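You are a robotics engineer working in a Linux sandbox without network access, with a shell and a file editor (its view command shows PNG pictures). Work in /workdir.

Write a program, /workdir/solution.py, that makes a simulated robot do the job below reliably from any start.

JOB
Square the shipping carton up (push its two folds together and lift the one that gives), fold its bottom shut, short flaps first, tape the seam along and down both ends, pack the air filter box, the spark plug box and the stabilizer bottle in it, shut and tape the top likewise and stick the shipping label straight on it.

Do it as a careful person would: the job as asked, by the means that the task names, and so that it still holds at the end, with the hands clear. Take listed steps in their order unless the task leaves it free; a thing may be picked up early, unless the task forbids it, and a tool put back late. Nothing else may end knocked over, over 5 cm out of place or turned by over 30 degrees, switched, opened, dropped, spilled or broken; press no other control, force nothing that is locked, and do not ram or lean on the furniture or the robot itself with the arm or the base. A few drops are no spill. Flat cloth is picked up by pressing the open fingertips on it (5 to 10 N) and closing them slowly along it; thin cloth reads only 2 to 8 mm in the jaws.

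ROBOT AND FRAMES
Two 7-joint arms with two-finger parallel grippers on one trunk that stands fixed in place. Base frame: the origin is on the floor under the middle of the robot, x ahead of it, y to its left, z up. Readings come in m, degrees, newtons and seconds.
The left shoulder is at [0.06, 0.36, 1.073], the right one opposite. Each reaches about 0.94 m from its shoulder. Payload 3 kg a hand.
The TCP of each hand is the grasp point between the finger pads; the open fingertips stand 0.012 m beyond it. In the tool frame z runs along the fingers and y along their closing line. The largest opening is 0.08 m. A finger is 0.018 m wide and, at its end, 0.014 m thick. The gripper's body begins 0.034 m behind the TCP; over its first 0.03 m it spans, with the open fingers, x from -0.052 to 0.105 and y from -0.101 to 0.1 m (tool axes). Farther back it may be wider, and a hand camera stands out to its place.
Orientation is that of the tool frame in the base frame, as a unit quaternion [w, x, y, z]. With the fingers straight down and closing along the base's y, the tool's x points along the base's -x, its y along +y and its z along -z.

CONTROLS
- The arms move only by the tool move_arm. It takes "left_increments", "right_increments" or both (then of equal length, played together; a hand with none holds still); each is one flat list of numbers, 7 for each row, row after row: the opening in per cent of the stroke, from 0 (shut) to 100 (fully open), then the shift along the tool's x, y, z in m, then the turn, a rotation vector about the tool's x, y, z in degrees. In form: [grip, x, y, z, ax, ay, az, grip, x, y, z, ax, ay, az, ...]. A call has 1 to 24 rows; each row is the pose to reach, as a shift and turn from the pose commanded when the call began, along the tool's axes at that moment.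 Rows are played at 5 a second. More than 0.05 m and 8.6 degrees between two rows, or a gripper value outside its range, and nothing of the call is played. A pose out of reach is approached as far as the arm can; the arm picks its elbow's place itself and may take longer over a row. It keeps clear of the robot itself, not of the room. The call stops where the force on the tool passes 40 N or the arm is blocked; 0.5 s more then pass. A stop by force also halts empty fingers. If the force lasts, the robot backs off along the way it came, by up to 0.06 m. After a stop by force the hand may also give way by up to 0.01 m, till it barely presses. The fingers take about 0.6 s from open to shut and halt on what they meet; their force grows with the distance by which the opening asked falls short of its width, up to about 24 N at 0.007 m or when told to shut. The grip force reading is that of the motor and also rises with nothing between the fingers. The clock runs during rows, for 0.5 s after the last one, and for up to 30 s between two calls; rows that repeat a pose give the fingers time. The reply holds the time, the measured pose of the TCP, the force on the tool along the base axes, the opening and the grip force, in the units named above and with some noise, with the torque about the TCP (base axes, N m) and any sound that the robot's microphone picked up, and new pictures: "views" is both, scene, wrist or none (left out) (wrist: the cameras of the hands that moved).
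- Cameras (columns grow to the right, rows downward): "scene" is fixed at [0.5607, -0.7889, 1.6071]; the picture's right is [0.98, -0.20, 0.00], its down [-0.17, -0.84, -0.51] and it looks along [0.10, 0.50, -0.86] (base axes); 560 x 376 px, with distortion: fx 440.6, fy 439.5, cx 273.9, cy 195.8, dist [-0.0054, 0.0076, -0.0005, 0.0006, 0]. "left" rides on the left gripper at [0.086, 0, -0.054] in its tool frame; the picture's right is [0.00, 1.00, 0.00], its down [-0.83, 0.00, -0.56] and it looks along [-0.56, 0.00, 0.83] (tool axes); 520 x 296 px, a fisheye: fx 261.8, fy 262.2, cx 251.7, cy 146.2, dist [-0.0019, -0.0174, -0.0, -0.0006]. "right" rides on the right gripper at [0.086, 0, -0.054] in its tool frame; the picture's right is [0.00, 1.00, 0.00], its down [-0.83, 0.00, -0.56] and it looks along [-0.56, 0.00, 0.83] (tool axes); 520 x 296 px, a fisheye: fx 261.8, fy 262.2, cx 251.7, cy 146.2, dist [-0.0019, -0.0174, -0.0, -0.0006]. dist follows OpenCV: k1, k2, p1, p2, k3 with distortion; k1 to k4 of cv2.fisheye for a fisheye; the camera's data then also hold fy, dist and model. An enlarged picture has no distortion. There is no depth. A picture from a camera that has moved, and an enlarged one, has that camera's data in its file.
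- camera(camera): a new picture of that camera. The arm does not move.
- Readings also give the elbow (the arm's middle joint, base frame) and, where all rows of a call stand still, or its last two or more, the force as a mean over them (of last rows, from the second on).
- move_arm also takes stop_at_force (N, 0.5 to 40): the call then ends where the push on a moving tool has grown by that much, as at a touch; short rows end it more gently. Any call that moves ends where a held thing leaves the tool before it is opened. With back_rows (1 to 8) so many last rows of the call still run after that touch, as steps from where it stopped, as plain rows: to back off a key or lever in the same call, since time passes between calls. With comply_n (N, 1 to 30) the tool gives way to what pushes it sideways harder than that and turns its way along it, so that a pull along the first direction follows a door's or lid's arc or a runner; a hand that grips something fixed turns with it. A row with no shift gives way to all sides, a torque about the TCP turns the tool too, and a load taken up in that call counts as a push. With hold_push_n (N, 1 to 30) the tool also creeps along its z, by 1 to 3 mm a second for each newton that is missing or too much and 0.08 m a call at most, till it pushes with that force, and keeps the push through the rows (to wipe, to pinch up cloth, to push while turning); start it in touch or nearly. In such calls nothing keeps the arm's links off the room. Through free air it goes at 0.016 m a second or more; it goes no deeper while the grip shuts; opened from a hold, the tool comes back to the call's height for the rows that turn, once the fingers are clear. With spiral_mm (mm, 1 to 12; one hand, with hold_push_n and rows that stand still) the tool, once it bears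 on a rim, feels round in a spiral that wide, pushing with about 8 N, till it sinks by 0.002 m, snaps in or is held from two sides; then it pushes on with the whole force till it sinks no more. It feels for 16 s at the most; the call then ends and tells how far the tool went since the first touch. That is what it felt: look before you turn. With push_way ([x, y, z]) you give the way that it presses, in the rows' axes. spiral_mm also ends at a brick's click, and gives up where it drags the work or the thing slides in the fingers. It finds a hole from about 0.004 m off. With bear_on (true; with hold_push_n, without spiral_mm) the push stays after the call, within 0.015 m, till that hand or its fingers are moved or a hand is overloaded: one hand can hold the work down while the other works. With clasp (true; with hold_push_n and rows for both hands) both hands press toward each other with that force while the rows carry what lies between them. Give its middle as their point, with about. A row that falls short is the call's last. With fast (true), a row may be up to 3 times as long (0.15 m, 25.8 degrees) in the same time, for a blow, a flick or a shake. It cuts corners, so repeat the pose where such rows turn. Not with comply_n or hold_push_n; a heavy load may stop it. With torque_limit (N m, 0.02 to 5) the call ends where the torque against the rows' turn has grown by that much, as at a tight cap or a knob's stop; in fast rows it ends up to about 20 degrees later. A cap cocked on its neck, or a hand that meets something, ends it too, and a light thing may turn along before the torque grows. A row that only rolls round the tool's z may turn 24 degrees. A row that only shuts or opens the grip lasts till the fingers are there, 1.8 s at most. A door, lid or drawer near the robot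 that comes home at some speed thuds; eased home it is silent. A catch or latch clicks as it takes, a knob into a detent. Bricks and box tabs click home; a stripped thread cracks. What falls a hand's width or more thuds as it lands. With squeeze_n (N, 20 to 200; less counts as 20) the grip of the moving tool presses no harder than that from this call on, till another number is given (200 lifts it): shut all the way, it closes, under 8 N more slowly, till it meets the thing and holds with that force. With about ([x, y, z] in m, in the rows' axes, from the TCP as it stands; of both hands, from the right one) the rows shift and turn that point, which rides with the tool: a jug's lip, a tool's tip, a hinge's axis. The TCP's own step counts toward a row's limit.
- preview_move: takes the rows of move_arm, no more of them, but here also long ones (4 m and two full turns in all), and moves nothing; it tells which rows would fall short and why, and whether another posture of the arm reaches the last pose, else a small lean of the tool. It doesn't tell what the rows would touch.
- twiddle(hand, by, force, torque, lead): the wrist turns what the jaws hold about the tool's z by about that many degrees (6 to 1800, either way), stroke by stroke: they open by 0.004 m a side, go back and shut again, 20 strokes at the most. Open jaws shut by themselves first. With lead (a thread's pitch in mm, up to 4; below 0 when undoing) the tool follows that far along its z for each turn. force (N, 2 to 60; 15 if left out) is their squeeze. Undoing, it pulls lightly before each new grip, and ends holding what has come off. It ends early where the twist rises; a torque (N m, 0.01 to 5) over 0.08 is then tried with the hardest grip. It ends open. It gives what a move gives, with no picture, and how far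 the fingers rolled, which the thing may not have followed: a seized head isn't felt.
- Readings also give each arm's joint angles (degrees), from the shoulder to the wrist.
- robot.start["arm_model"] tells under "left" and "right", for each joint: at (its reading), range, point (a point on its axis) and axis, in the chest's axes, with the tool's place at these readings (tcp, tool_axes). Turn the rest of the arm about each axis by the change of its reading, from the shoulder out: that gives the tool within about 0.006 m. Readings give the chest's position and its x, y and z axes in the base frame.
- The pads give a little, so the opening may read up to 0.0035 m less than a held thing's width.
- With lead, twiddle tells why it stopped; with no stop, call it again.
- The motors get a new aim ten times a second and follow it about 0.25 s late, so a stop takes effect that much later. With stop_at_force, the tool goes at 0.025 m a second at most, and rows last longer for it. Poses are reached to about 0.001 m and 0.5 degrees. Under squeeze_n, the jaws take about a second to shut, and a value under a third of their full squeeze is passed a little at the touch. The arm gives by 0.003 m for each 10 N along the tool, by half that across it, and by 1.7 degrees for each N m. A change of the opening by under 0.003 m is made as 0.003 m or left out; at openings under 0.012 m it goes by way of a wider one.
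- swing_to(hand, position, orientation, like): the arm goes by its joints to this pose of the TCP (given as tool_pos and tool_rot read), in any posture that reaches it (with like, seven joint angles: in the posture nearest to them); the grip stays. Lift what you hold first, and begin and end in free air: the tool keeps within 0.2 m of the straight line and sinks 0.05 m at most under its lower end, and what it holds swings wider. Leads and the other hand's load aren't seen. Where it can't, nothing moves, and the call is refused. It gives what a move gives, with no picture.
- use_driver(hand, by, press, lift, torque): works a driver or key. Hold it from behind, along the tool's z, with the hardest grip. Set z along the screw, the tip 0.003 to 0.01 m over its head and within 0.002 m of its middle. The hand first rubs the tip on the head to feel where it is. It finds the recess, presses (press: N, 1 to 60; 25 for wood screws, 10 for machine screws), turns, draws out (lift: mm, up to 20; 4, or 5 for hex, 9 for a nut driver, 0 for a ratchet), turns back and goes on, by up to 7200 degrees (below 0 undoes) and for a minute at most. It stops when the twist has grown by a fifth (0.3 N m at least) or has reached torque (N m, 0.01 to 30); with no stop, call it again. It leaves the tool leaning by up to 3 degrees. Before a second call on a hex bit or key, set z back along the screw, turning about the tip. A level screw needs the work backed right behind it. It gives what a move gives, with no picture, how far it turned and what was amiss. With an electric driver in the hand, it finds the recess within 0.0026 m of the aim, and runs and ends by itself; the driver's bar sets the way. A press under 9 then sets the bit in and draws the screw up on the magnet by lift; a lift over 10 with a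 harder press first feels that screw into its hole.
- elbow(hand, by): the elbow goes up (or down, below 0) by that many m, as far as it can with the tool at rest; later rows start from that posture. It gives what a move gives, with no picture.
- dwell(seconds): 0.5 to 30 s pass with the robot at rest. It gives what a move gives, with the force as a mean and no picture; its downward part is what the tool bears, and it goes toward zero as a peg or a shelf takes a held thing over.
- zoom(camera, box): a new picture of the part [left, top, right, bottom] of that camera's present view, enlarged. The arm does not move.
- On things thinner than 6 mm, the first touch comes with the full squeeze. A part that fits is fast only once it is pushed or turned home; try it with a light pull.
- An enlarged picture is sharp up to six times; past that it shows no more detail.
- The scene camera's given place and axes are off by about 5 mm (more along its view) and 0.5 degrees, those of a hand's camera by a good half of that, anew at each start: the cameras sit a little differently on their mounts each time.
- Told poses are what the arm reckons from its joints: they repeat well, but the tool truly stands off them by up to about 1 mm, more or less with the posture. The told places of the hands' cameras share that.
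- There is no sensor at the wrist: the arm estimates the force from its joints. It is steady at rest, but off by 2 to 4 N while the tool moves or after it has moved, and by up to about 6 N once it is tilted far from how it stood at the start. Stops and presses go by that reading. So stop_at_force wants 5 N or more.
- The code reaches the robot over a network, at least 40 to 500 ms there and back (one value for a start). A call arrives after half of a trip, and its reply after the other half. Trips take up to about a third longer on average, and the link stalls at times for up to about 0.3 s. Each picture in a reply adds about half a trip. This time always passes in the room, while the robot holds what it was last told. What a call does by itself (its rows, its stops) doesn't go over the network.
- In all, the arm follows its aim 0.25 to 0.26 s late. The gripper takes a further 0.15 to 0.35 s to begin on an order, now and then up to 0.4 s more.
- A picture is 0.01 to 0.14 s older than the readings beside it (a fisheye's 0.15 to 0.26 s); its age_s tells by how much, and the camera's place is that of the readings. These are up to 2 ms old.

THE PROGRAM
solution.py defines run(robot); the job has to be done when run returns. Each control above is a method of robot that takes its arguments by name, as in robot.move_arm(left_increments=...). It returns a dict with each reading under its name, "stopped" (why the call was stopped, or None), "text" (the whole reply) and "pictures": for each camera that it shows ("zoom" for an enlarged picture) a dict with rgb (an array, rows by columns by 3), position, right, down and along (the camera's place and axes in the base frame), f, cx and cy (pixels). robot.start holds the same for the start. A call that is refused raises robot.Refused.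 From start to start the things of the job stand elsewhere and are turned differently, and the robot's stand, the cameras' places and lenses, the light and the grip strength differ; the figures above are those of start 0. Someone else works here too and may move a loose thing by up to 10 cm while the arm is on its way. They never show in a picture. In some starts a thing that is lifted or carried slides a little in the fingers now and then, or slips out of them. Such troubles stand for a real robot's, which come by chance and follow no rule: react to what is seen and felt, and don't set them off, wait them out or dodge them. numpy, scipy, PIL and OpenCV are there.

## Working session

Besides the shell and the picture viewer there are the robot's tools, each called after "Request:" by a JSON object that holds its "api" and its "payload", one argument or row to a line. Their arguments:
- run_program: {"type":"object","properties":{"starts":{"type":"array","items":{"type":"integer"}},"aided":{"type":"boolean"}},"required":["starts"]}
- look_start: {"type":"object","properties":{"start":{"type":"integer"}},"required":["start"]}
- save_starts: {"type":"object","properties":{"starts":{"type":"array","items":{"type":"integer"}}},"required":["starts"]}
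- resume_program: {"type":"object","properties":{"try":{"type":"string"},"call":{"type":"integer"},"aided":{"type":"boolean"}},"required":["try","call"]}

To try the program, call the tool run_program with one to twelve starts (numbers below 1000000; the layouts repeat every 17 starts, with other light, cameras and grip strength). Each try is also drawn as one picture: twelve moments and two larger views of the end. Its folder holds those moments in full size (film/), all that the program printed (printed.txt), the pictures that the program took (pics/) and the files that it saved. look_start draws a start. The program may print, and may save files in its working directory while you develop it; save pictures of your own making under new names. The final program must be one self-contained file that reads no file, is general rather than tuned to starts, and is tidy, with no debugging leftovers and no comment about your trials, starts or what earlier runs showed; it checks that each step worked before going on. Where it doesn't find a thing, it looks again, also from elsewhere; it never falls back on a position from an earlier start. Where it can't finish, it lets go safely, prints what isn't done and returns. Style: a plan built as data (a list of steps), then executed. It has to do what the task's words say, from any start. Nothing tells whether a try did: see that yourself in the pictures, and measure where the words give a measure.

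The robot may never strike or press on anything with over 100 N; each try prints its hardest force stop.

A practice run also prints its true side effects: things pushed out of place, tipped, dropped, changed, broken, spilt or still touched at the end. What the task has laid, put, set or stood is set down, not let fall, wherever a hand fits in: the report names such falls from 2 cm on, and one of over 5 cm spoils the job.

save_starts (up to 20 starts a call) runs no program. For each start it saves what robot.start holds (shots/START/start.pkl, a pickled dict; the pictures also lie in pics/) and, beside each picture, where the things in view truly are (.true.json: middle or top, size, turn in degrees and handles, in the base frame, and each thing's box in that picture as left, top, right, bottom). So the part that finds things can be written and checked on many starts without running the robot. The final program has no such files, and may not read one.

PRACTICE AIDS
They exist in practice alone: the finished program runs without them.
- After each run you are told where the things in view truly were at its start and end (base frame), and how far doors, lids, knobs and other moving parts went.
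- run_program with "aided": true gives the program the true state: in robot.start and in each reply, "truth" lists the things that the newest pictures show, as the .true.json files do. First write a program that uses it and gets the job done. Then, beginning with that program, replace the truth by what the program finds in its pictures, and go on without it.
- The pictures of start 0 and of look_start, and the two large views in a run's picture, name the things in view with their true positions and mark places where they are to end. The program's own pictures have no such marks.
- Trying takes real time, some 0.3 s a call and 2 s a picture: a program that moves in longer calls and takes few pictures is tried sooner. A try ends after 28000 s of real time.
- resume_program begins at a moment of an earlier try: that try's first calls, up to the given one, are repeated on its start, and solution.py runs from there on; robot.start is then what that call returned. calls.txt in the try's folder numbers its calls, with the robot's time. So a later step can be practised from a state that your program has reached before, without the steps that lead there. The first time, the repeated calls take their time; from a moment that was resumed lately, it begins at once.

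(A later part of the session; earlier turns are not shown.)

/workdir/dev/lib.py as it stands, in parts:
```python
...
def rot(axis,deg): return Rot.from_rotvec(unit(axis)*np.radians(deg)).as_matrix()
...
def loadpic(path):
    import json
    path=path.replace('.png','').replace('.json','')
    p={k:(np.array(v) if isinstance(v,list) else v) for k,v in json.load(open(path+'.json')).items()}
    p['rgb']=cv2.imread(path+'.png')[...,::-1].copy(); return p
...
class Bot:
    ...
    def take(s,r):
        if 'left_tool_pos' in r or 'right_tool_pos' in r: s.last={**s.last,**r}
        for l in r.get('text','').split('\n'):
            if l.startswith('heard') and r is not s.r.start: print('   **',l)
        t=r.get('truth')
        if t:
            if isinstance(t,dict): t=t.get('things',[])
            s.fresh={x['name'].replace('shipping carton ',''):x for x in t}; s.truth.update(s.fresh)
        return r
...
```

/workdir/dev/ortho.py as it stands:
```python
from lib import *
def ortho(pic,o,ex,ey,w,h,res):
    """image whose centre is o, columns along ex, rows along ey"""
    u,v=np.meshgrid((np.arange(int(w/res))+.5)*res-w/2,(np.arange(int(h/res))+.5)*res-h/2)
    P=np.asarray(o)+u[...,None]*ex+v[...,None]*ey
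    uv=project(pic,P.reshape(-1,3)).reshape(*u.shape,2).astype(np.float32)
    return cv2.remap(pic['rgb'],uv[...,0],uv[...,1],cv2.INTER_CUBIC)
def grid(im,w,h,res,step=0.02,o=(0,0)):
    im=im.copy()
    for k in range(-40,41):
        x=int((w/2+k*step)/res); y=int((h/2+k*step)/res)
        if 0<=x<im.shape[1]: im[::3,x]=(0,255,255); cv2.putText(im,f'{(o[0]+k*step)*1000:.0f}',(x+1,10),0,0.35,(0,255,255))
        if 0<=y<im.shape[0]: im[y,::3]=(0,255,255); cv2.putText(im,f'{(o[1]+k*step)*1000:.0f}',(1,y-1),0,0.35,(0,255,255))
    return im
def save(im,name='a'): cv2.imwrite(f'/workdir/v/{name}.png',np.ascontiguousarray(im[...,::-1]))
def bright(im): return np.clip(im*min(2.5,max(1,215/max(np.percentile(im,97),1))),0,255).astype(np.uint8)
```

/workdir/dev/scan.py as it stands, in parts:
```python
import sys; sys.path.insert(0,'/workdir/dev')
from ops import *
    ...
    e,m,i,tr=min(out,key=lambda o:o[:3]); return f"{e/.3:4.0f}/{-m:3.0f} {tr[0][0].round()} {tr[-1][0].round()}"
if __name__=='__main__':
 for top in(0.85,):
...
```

```bash
cd /workdir
cat > dev/lay.py <<'E'
import sys,json,glob,pickle; sys.path.insert(0,'/workdir/dev')
from ortho import *
def truth(n):
    T={}
    for f in glob.glob(f'/workdir/shots/{n}/pics/*.true.json'):
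        d=json.load(open(f))
        for x in (d if isinstance(d,list) else d['things']): T[x['name'].replace('shipping carton ','')]=x
    return T
if __name__=='__main__':
  ims=[]
  for n in range(17):
    T=truth(n); p=loadpic(f'/workdir/shots/{n}/pics/000_scene'); res=0.0028; o=np.array([0.8,-0.2,0.745])
    im=bright(ortho(p,o,-Y,-X,1.12,0.72,res)).copy()
    px=lambda P:(int((0.56-(P[1]-o[1]))/res),int((0.36-(P[0]-o[0]))/res))
    s=f'{n:2d}'
    for k,col in(('air filter box',(0,128,255)),('spark plug box',(255,255,0)),('stabilizer bottle',(0,255,0)),('label feeder',(255,0,255)),('red tape gun',(255,0,0)),('shipping label',(255,255,255)),('shipping carton',(0,255,255))):
        if k not in T: s+=f' | {k[:3]} --'; continue
        t=T[k]; c=np.array(t['centre']); a=rot(Z,t['yaw'])@X; m=np.cross(Z,a); sz=t['size']
        if k=='shipping carton': c=c+0.075*a; sz=[0.37,0.253]
        cv2.polylines(im,[np.array([px(c+a*i*sz[0]/2+m*j*sz[1]/2) for i,j in((1,1),(1,-1),(-1,-1),(-1,1))])],True,col,1)
        s+=f" | {k.split()[-1][:3] if 'ship' in k or 'gun' in k else k[:3]} {c[0]*1000:.0f},{c[1]*1000:.0f},{t['yaw']:.0f}"
    for x in(0.6,0.8): im[px((x,0))[1],::4]=255
    for y in(0,-0.4): im[::4,px((0,y))[0]]=255
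    cv2.putText(im,str(n),(3,18),0,0.7,(255,255,0),2); ims.append(im); print(s)
  ims+= [ims[0]*0]*3
  save(np.vstack([np.hstack(ims[i:i+4]) for i in range(0,20,4)]))
E
python3 dev/lay.py
```

```text
 0 | air 607,-70,-45 | spa 814,-211,-126 | sta 684,96,-14 | lab 751,-86,-94 | red -- | lab 725,-84,-94 | car 651,-391,-74
 1 | air 647,80,89 | spa 762,9,80 | sta 728,122,100 | lab 892,67,-92 | red -- | lab 866,68,-92 | car 710,-296,-74
 2 | air 671,218,-23 | spa 742,-15,-103 | sta 620,-55,-74 | lab 865,70,-73 | red -- | lab 840,63,-73 | car 745,-296,-87
 3 | air 668,95,-101 | spa 765,59,130 | sta 778,201,17 | lab -- | red -- | lab 900,75,-90 | car 760,-255,-90
 4 | air 696,-135,172 | spa 712,63,16 | sta 631,-30,-91 | lab -- | red -- | lab 829,-72,-114 | car 730,-430,-77
 5 | air 601,70,82 | spa 604,-158,-117 | sta 753,154,19 | lab 772,21,-66 | red -- | lab 748,11,-66 | car 754,-329,-94
 6 | air 638,186,140 | spa 739,68,-42 | sta 746,226,20 | lab -- | red -- | lab 850,75,-90 | car 738,-259,-98
 7 | air 677,-52,-168 | spa 717,-132,-174 | sta 655,86,89 | lab 902,-14,-94 | red -- | lab 876,-12,-94 | car 751,-389,-94
 8 | air 781,136,147 | spa 687,17,-120 | sta 896,199,-169 | lab -- | red -- | lab 902,42,-87 | car 691,-250,-83
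 9 | air 688,-75,94 | spa 920,-175,-134 | sta 676,45,-7 | lab -- | red -- | lab 790,17,-82 | car 716,-388,-73
10 | air 805,106,30 | spa 739,-17,-20 | sta 670,96,-91 | lab -- | red -- | lab 850,-25,-90 | car 710,-355,-90
11 | air 619,-6,-98 | spa 728,9,105 | sta 730,100,-145 | lab 875,121,-62 | red -- | lab 852,109,-62 | car 765,-347,-90
12 | air 631,18,40 | spa 736,9,86 | sta 810,176,-146 | lab 856,41,-90 | red -- | lab 830,41,-90 | car 652,-295,-93
13 | air 641,86,139 | spa 743,155,82 | sta 605,204,166 | lab -- | red -- | lab 903,78,-116 | shi --
14 | air 626,103,55 | spa 751,49,20 | sta 834,151,73 | lab -- | red -- | lab 865,33,-108 | car 661,-268,-93
15 | air 661,-83,178 | spa 756,88,1 | sta 617,-5,87 | lab 817,-78,-84 | red -- | lab 792,-81,-84 | car 687,-350,-83
16 | air 631,77,-9 | spa 626,-32,-31 | sta 760,157,-172 | lab 876,25,-90 | red -- | lab 850,25,-90 | car 710,-305,-90
```

View /workdir/v/a.png

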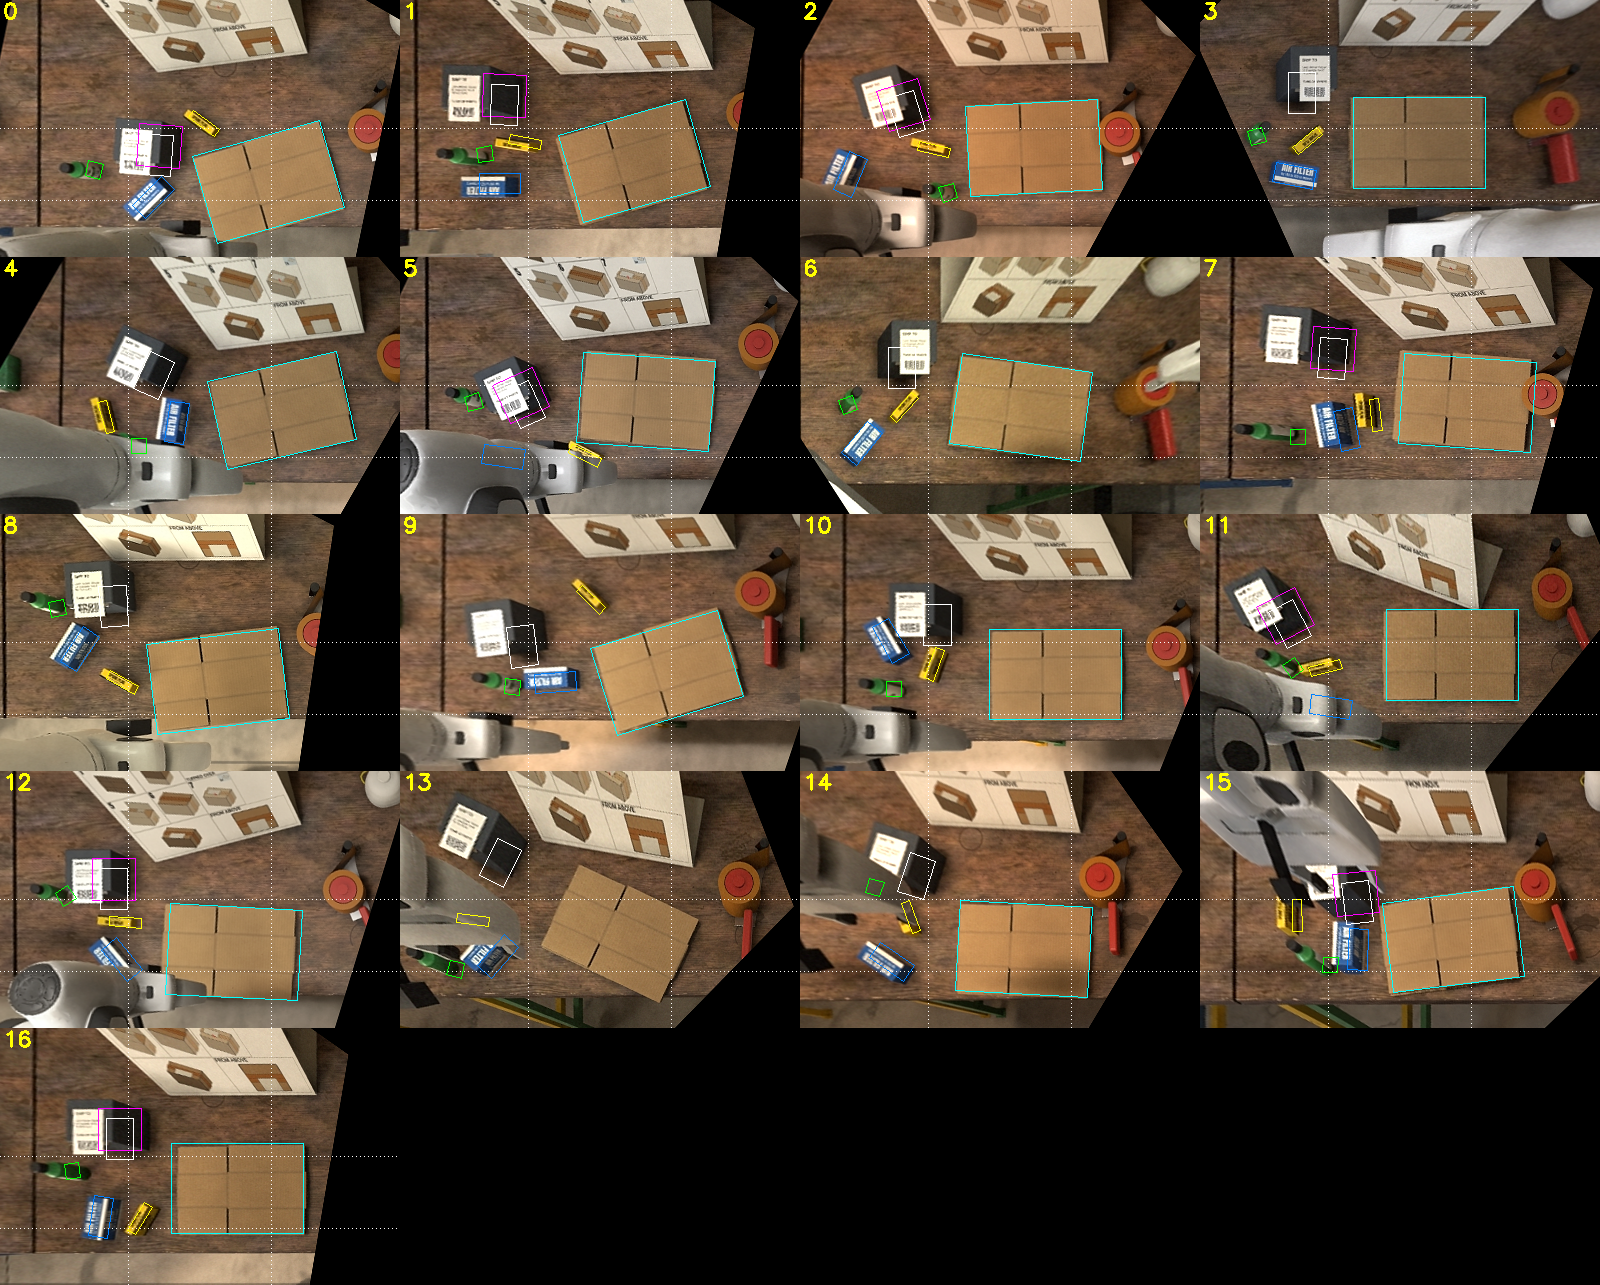

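```bash
cd /workdir; ls dev runs | head -100
```

```text
dev:
__pycache__
geo.py
kin.py
lay.py
lib.py
mont.py
ops.py
ortho.py
scan.py

runs:
002_start0
003_start16
004_start16
005_start16
006_start16
007_start16
008_start14
009_start14
010_start14
011_start14
012_start16
013_start16
014_start16
015_start16
016_start16
017_start14
018_start14
019_start14
020_start14
021_start14
022_start14
023_start14
024_start14
025_start14
026_start14
027_start14
028_start14
029_start14
030_start14
031_start16
032_start14
033_start14
034_start14
035_start14
036_start14
037_start14
038_start14
039_start14
040_start14
041_start14
042_start14
043_start14
044_start14
045_start14
046_start14
047_start14
048_start14
```

```bash
cd /workdir; cat dev/lib.py; cat dev/ops.py
```

```text
import numpy as np, cv2
from scipy.spatial.transform import Rotation as Rot, Slerp
np.set_printoptions(precision=4, suppress=True, linewidth=160)
X,Y,Z=np.eye(3)
def unit(v): v=np.asarray(v,float); return v/np.linalg.norm(v)
def rot(axis,deg): return Rot.from_rotvec(unit(axis)*np.radians(deg)).as_matrix()
def q2R(q): return Rot.from_quat([q[1],q[2],q[3],q[0]]).as_matrix()
def R2q(R): q=Rot.from_matrix(R).as_quat(); return [float(q[3]),float(q[0]),float(q[1]),float(q[2])]
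def aim(z,x):
    z=unit(z); x=np.asarray(x,float); x=unit(x-z*(x@z)); return np.column_stack([x,np.cross(z,x),z])
def ang(A,B): return np.degrees(np.linalg.norm(Rot.from_matrix(A.T@B).as_rotvec()))
DOWN=aim(-Z,-X)
def project(pic,P):
    d=np.atleast_2d(P)-pic['position']; c=np.stack([d@pic['right'],d@pic['down'],d@pic['along']],-1)
    f=pic['f']; fy=pic.get('fy',f); m=pic.get('model')
    if m=='fisheye':
        r=np.hypot(c[...,0],c[...,1])+1e-12; th=np.arctan2(r,c[...,2]); k=pic['dist']
        td=th*(1+k[0]*th**2+k[1]*th**4+k[2]*th**6+k[3]*th**8); x=c[...,0]*td/r; y=c[...,1]*td/r
    else:
        x=c[...,0]/c[...,2]; y=c[...,1]/c[...,2]
        if m=='radial':
            k1,k2,p1,p2,k3=pic['dist']; r2=x*x+y*y; s=1+k1*r2+k2*r2**2+k3*r2**3
            x,y=x*s+2*p1*x*y+p2*(r2+2*x*x),y*s+p1*(r2+2*y*y)+2*p2*x*y
    return np.stack([f*x+pic['cx'],fy*y+pic['cy']],-1)
def ray(pic,uv):
    uv=np.atleast_2d(np.asarray(uv,float)); f=pic['f']; fy=pic.get('fy',f); m=pic.get('model')
    x=(uv[:,0]-pic['cx'])/f; y=(uv[:,1]-pic['cy'])/fy; z=np.ones_like(x)
    if m=='fisheye':
        td=np.hypot(x,y)+1e-12; th=td.copy(); k=pic['dist']
        for _ in range(12): th=td/(1+k[0]*th**2+k[1]*th**4+k[2]*th**6+k[3]*th**8)
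        x,y,z=x/td*np.sin(th),y/td*np.sin(th),np.cos(th)
    elif m=='radial':
        k1,k2,p1,p2,k3=pic['dist']; x0,y0=x.copy(),y.copy()
        for _ in range(8):
            r2=x*x+y*y; s=1+k1*r2+k2*r2**2+k3*r2**3
            x,y=(x0-2*p1*x*y-p2*(r2+2*x*x))/s,(y0-p1*(r2+2*y*y)-2*p2*x*y)/s
    d=np.outer(x,pic['right'])+np.outer(y,pic['down'])+np.outer(z,pic['along'])
    return d/np.linalg.norm(d,axis=1,keepdims=True)
def on_plane(pic,uv,p0,n=Z):
    if np.isscalar(p0): p0=Z*p0
    d=ray(pic,uv); t=((p0-pic['position'])@n)/(d@n); return pic['position']+d*t[:,None]
def loadpic(path):
    import json
    path=path.replace('.png','').replace('.json','')
    p={k:(np.array(v) if isinstance(v,list) else v) for k,v in json.load(open(path+'.json')).items()}
    p['rgb']=cv2.imread(path+'.png')[...,::-1].copy(); return p
def tri(obs):
    A=np.zeros((3,3)); b=np.zeros(3)
    for pic,uv in obs:
        d=ray(pic,uv)[0]; M=np.eye(3)-np.outer(d,d); A+=M; b+=M@pic['position']
    return np.linalg.solve(A,b)
class Bot:
    def __init__(s,robot):
        s.r=robot; s.last=robot.start; s.cmd={}; s.grip={}; s.truth={}; s.n=0; s.fresh={}
        for h in('left','right'):
            s.cmd[h]=s.pose(h); s.grip[h]=min(100,round(s.last[h+'_finger_gap']/0.0008)) if h+'_finger_gap' in s.last else 100
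        s.take(robot.start)
    def take(s,r):
        if 'left_tool_pos' in r or 'right_tool_pos' in r: s.last={**s.last,**r}
        for l in r.get('text','').split('\n'):
            if l.startswith('heard') and r is not s.r.start: print('   **',l)
        t=r.get('truth')
        if t:
            if isinstance(t,dict): t=t.get('things',[])
            s.fresh={x['name'].replace('shipping carton ',''):x for x in t}; s.truth.update(s.fresh)
        return r
    def pose(s,h): return np.array(s.last[h+'_tool_pos'],float),q2R(s.last[h+'_tool_rot'])
    def force(s,h): return np.array(s.last[h+'_ft_force'])
    def q(s,h): return np.array(s.last[h+'_joint angles'])
    def show(s,tag=''):
        o=f"{tag} t={s.last['clock']:.1f}"
        for h in('left','right'):
            p,R=s.pose(h); o+=f" | {h[0]} {p} e{np.linalg.norm(p-s.cmd[h][0])*1000:.0f}/{ang(R,s.cmd[h][1]):.0f} F{np.round(s.force(h),1)} g{s.last[h+'_finger_gap']*1000:.1f}"
        if s.last.get('stopped'): o+=' STOP '+str(s.last['stopped'])
        print(o)
    def play(s,paths,**kw):
        """paths: {hand: [(p,R,grip)...]} one entry per row"""
        n=max(len(v) for v in paths.values()); views=kw.pop('views','none')
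        paths={h:v+[v[-1]]*(n-len(v)) for h,v in paths.items()}
        nc=-(-n//24); per=-(-n//nc)
        for a in range(0,n,per):
            args={}; bad=False
            for h,v in paths.items():
                p0,R0=s.cmd[h]; rows=[]
                for p,R,g in v[a:a+per]:
                    rows+=[float(g),*map(float,R0.T@(p-p0)),*map(float,np.degrees(Rot.from_matrix(R0.T@R).as_rotvec()))]
                args[h+'_increments']=rows
            r=s.take(s.r.move_arm(**args,views=views if a+per>=n else 'none',**kw)); s.n+=1
            for h,v in paths.items():
                p,R,g=v[min(a+per,n)-1]; s.grip[h]=g; pm,Rm=s.pose(h)
                if r['stopped'] or 'hold_push_n' in kw or 'comply_n' in kw or np.linalg.norm(pm-p)>0.03 or ang(R,Rm)>8:
                    if not r['stopped']: print('  resync',h,pm-p,round(ang(R,Rm),1),r['text'].split('\n')[0][:200])
                    s.cmd[h]=(pm,Rm); bad=bad or not('hold_push_n' in kw or 'comply_n' in kw)
                else: s.cmd[h]=(p,R)
            if r['stopped'] or bad: break
        return r
    def move(s,left=None,right=None,step=0.04,turn=8,hold=0,**kw):
        """each: waypoint or list of waypoints (p,R,grip); None keeps"""
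        W={h:(w if isinstance(w,list) else [w]) for h,w in(('left',left),('right',right)) if w is not None}
        m=max(len(w) for w in W.values()); cur={h:(*s.cmd[h],s.grip[h]) for h in W}; paths={h:[] for h in W}
        for i in range(m):
            nx={}
            for h,w in W.items():
                t=tuple(w[min(i,len(w)-1)]); t=t+(None,)*(3-len(t))
                nx[h]=tuple(c if v is None else (np.asarray(v,float) if j<2 else v) for j,(v,c) in enumerate(zip(t,cur[h])))
            n=max(1,*[int(np.ceil(max(np.linalg.norm(nx[h][0]-cur[h][0])/step,ang(nx[h][1],cur[h][1])/turn)-1e-6)) for h in W])
            for h in W:
                rv=Rot.from_matrix(cur[h][1].T@nx[h][1]).as_rotvec()
                for k in range(1,n+1):
                    paths[h].append((cur[h][0]+(nx[h][0]-cur[h][0])*k/n,cur[h][1]@Rot.from_rotvec(rv*k/n).as_matrix(),nx[h][2]))
            cur=nx
        for h in W: paths[h]+=[paths[h][-1]]*hold
        return s.play(paths,**kw)
    def swing(s,h,p,R,like=None):
        kw={} if like is None else {'like':[float(v) for v in like]}
        r=s.take(s.r.swing_to(hand=h,position=[float(v) for v in p],orientation=R2q(R),**kw)); s.cmd[h]=(np.array(p,float),R) if not r['stopped'] else s.pose(h); return r
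    def cam(s,c): return s.take(s.r.camera(camera=c))['pictures'][c]
    def zoom(s,c,box): return s.take(s.r.zoom(camera=c,box=[int(v) for v in box]))['pictures']['zoom']
    def look(s,P,rad,scene):
        uv=project(scene,P)[0]; k=scene['f']*rad/np.linalg.norm(np.asarray(P)-scene['position'])
        return s.zoom('scene',[max(0,uv[0]-1.49*k),max(0,uv[1]-k),min(560,uv[0]+1.49*k),min(376,uv[1]+k)])
    def dwell(s,t): return s.take(s.r.dwell(seconds=t))
    def angles(s):
        return ' '.join(f"{''.join(w[0] for w in n.split())}={t['now']:.0f}" for n,t in sorted(s.fresh.items()) if 'now' in t)
    def rep(s,t=''):
        s.show(str(t)); c=s.fresh.get('shipping carton'); w=s.fresh.get('back wall')
        print('   ',s.angles(),*([c['centre'],c['yaw'],c['tilt']] if c else []),*(['bw',w['centre']] if w else []))
    def lookat(s,c,P,h=0.04,pic=None):
        pic=pic or s.cam(c); uv=project(pic,P)[0]; k=pic['f']*h/np.linalg.norm(P-pic['position']); H,W=pic['rgb'].shape[:2]
        return s.zoom(c,[max(0,uv[0]-k),max(0,uv[1]-k),min(W,uv[0]+k),min(H,uv[1]+k)])
    def tq(s,h): return np.array(s.last[h+'_ft_torque'])
    def brief(s,h,tag='',f0=0):
        p,R=s.pose(h); e=Rot.from_matrix(R@s.cmd[h][1].T).as_rotvec()
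        print(tag,'e',np.round((p-s.cmd[h][0])*1000,1),np.round(np.degrees(e),1),'F',np.round(s.force(h)-f0,1),'T',s.tq(h),'g',round(s.last[h+'_finger_gap']*1000,1),s.last.get('stopped') or '')
from lib import *
HA,HN=0.1133,0.0783
def cs(d): return np.cos(np.radians(d)),np.sin(np.radians(d))
def tip(c0,M0,c1,off,w0,p=25,sq=0.0,lo=0.1265,hi=0.1265,g=50):
    a=M0[:,0]; n=np.cross(Z,a); W={-1:[],1:[]};C=[]; cp,sp=cs(p)
    K=[0,*np.linspace(0,90,14),90]
    for k,ph in enumerate(K):
        Q=rot(-a,ph); M=Q@M0; c=c0+(c1-c0)*ph/90
        low=abs(M[2,1])*HN+abs(M[2,2])*(lo if M[2,2]>0 else hi); c=np.array([c[0],c[1],0.74+low+(0.012 if 0<k<len(K)-1 else 0)])
        w=Q@(Z*cs(w0)[0]+n*cs(w0)[1]); P=c+M@off
        for s in W:
            R=aim(-s*a*cp-w*sp,w); W[s].append((P+s*a*(HA-sq)-R@np.array([0.009,0,0.0123]),R,g))
        C.append((c,M))
    return W[-1],W[1],C
def sh(w,d): return (w[0]+d,*w[1:])
def do_tip(b,c0,M0,c1,off,w0,**k):
    a=M0[:,0]; L,R,C=tip(c0,M0,c1,off,w0,sq=0.004,**k)
    b.move(left=[sh(L[0],-0.03*a+0.12*Z),sh(L[0],-0.02*a)],right=[sh(R[0],0.03*a+0.12*Z),sh(R[0],0.02*a)],hold=1); b.show('pre')
    b.move(left=L[0],right=R[0],step=0.006,hold=2,views='scene'); b.rep('clasp')
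    b.move(left=L[1],right=R[1],step=0.006,hold=2,views='scene'); b.rep('lift')
    b.move(left=L[2:8],right=R[2:8],step=0.01,turn=4,hold=0,views='scene'); b.rep('half')
    b.move(left=L[8:],right=R[8:],step=0.006,turn=4,hold=2,views='scene'); b.rep('down')
    b.move(left=[sh(L[-1],-0.02*a),sh(L[-1],-0.04*a+0.15*Z)],right=[sh(R[-1],0.02*a),sh(R[-1],0.04*a+0.15*Z)],step=0.02,hold=1,views='both'); b.rep('free')
def tipbox(g,side):
    return np.array([(x,side*(g*0.0004+y),z) for x in(-.009,.009) for y in(0,.014) for z in(0.0123,0.0)])
def touch(R,pts,P,m):
    """TCP so that the lowest of pts along m lies at P (mean of the ties)"""
    W=pts@R.T; h=W@m; w=np.exp(-(h-h.min())/0.001); q=(W*w[:,None]).sum(0)/w.sum(); q=q+m*(h.min()-q@m)
    return P-q
def short_path(c,a,s,ths,rs,lams,dn=0.0,g=100,xs=-1):
    o=s*a; n=np.cross(Z,a); H=c+0.11*o+0.0445*Z+dn*n; W=[]
    for th,r,lam in zip(ths,rs,lams):
        d=Z*cs(th)[0]-o*cs(th)[1]; m=o*cs(th)[0]+Z*cs(th)[1]
        R=aim(-(Z*cs(lam)[0]+o*cs(lam)[1]),xs*n); side=np.sign(R[:,1]@-o)
        W.append((touch(R,tipbox(g,side),H+r*d+0.0033*m,m),R,g))
    return W
def long_path(c,a,s,ths,rs,lams,da=0.0,g=100,xs=1):
    n=np.cross(Z,a); o=s*n; H=c+0.075*o+0.0505*Z+da*a; W=[]
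    pts=np.vstack([tipbox(g,1),tipbox(g,-1)])
    for th,r,lam in zip(ths,rs,lams):
        d=Z*cs(th)[0]-o*cs(th)[1]; m=o*cs(th)[0]+Z*cs(th)[1]
        R=aim(-(Z*cs(lam)[0]+o*cs(lam)[1]),xs*o)
        W.append((touch(R,pts,H+r*d+0.0033*m,m),R,g))
    return W
def carry(c0,y0,c1,y1,p=13,sq=0.004,g=50,w=0,up=0.012,dz=0.0):
    L=[];R=[]; cp,sp=cs(p); K=[0,*np.linspace(0,1,8),1]
    for k,f in enumerate(K):
        a=rot(Z,y0+(y1-y0)*f)@X; n=np.cross(Z,a); P=c0+(c1-c0)*f+Z*(dz+(up if 0<k<len(K)-1 else 0)); ww=Z*cs(w)[0]+n*cs(w)[1]
        for s,W in((-1,L),(1,R)):
            M=aim(-s*a*cp-ww*sp,ww); W.append((P+s*a*(HA-sq)-M@np.array([0.009,0,0.0123]),M,g))
    return L,R
def pinch_path(c,a,sn,sa,ths,r=0.06,p=25,depth=0.006,g=0,xs=1):
    """long flap on side sn pinched at its end sa"""
    n=np.cross(Z,a); o=sn*n; e=sa*a; H=c+0.075*o+0.0505*Z+(0.107-depth)*e; W=[]
    for th in ths:
        d=Z*cs(th)[0]-o*cs(th)[1]; m=o*cs(th)[0]+Z*cs(th)[1]
        W.append((H+r*d+0.00165*m,aim(-e*cs(p)[0]-d*cs(p)[1],xs*d),g))
    return W
ROLLER=np.array([0.143,-0.053,0.0]); BLADE=np.array([0.1316,-0.026,0.0])
def gun_grasp(gam,u=-0.041,w=0.0):
    """tool pose in the gun frame (u,v,w)"""
    return np.array([u,-0.0155,w]),aim(-Z*cs(gam)[0]+X*cs(gam)[1],-X)
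def gun_pose(P,t,be,gr,g=0):
    """roller centre at P, travelling along t, tilt be"""
    u=-Z*cs(be)[0]+t*cs(be)[1]; v=-t*cs(be)[0]-Z*cs(be)[1]; G=np.column_stack([u,v,np.cross(u,v)])
    return (P+G@(gr[0]-ROLLER),G@gr[1],g)
def straddle(c,a,s,th,lam,half,press=0.0):
    t=-a; R=aim(-(Z*cs(lam)[0]+t*cs(lam)[1]),t); ct,st=cs(th)
    z=0.0505+((0.075-half)*ct+0.0033)/st-press
    return (c+s*t+z*Z-R@np.array([0.009,0,0.0123]),R,half/0.0004)
def flap_pinch(c,yaw,sn,g,dz=0.0,depth=0.018,top=0.1265,xs=-1):
    a=rot(Z,yaw)@X; n=np.cross(Z,a)
    return (c+sn*0.0767*n+Z*(top-depth+dz),aim(-Z,xs*a),g)
def roll_pose(top,t,s,phi,be,N,gr,h=0.0,d=0.0):
    """roller pressing with N on the lane; phi=-90 start wall, 0 top, 90 end wall"""
    m=Z*cs(phi)[0]+t*cs(phi)[1]; u=-Z*cs(be+11.5)[0]+t*cs(be+11.5)[1]; v=np.cross(np.cross(t,Z),u)
    P=top+s*t+h*Z+0.010*m+d*np.cross(t,Z)-N*(0.00036*(m@u)*u+0.0018*(m@v)*v)+0.002*Z
    return gun_pose(P,t,be,gr)
def side_hold(top,a,s,press,lam=45,off=0.055,g=100):
    n=np.cross(Z,a); R=aim(-(Z*cs(lam)[0]+n*cs(lam)[1]),n)
    return (top-s*a+off*n-press*Z-R@np.array([0.009,0,0.0123]),R,g)
def cpath(c0,M0,c1,M1,n=10,up=0.012,lo=0.0522,via=None):
    """carton poses; M columns a,n,open-top direction"""
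    rv=Rot.from_matrix(M1@M0.T).as_rotvec(); out=[]
    for k,f in enumerate([0,*np.linspace(0,1,n+1),1]):
        M=Rot.from_rotvec(rv*f).as_matrix()@M0; c=c0+(c1-c0)*f
        low=abs(M[2,0])*HA+abs(M[2,1])*HN+abs(M[2,2])*(lo if M[2,2]>0 else 0.1265)
        out.append((np.array([c[0],c[1],0.74+low+(up if 0<k<n+2 else 0)]),M))
    return out
def held(path,P,R,g):
    c0,M0=path[0]; return [(c+M@M0.T@(P-c0),M@M0.T@R,g) for c,M in path]
def clasp(c,n,off,w,half=HN,p=13,sq=0.004):
    """left (+n side) and right hand poses"""
    o=[]
    for s in(1,-1):
        R=aim(-s*n*cs(p)[0]-w*cs(p)[1],w); o.append((c+off+s*n*(half-sq)-R@np.array([0.009,0,0.0123]),R))
    return o
```

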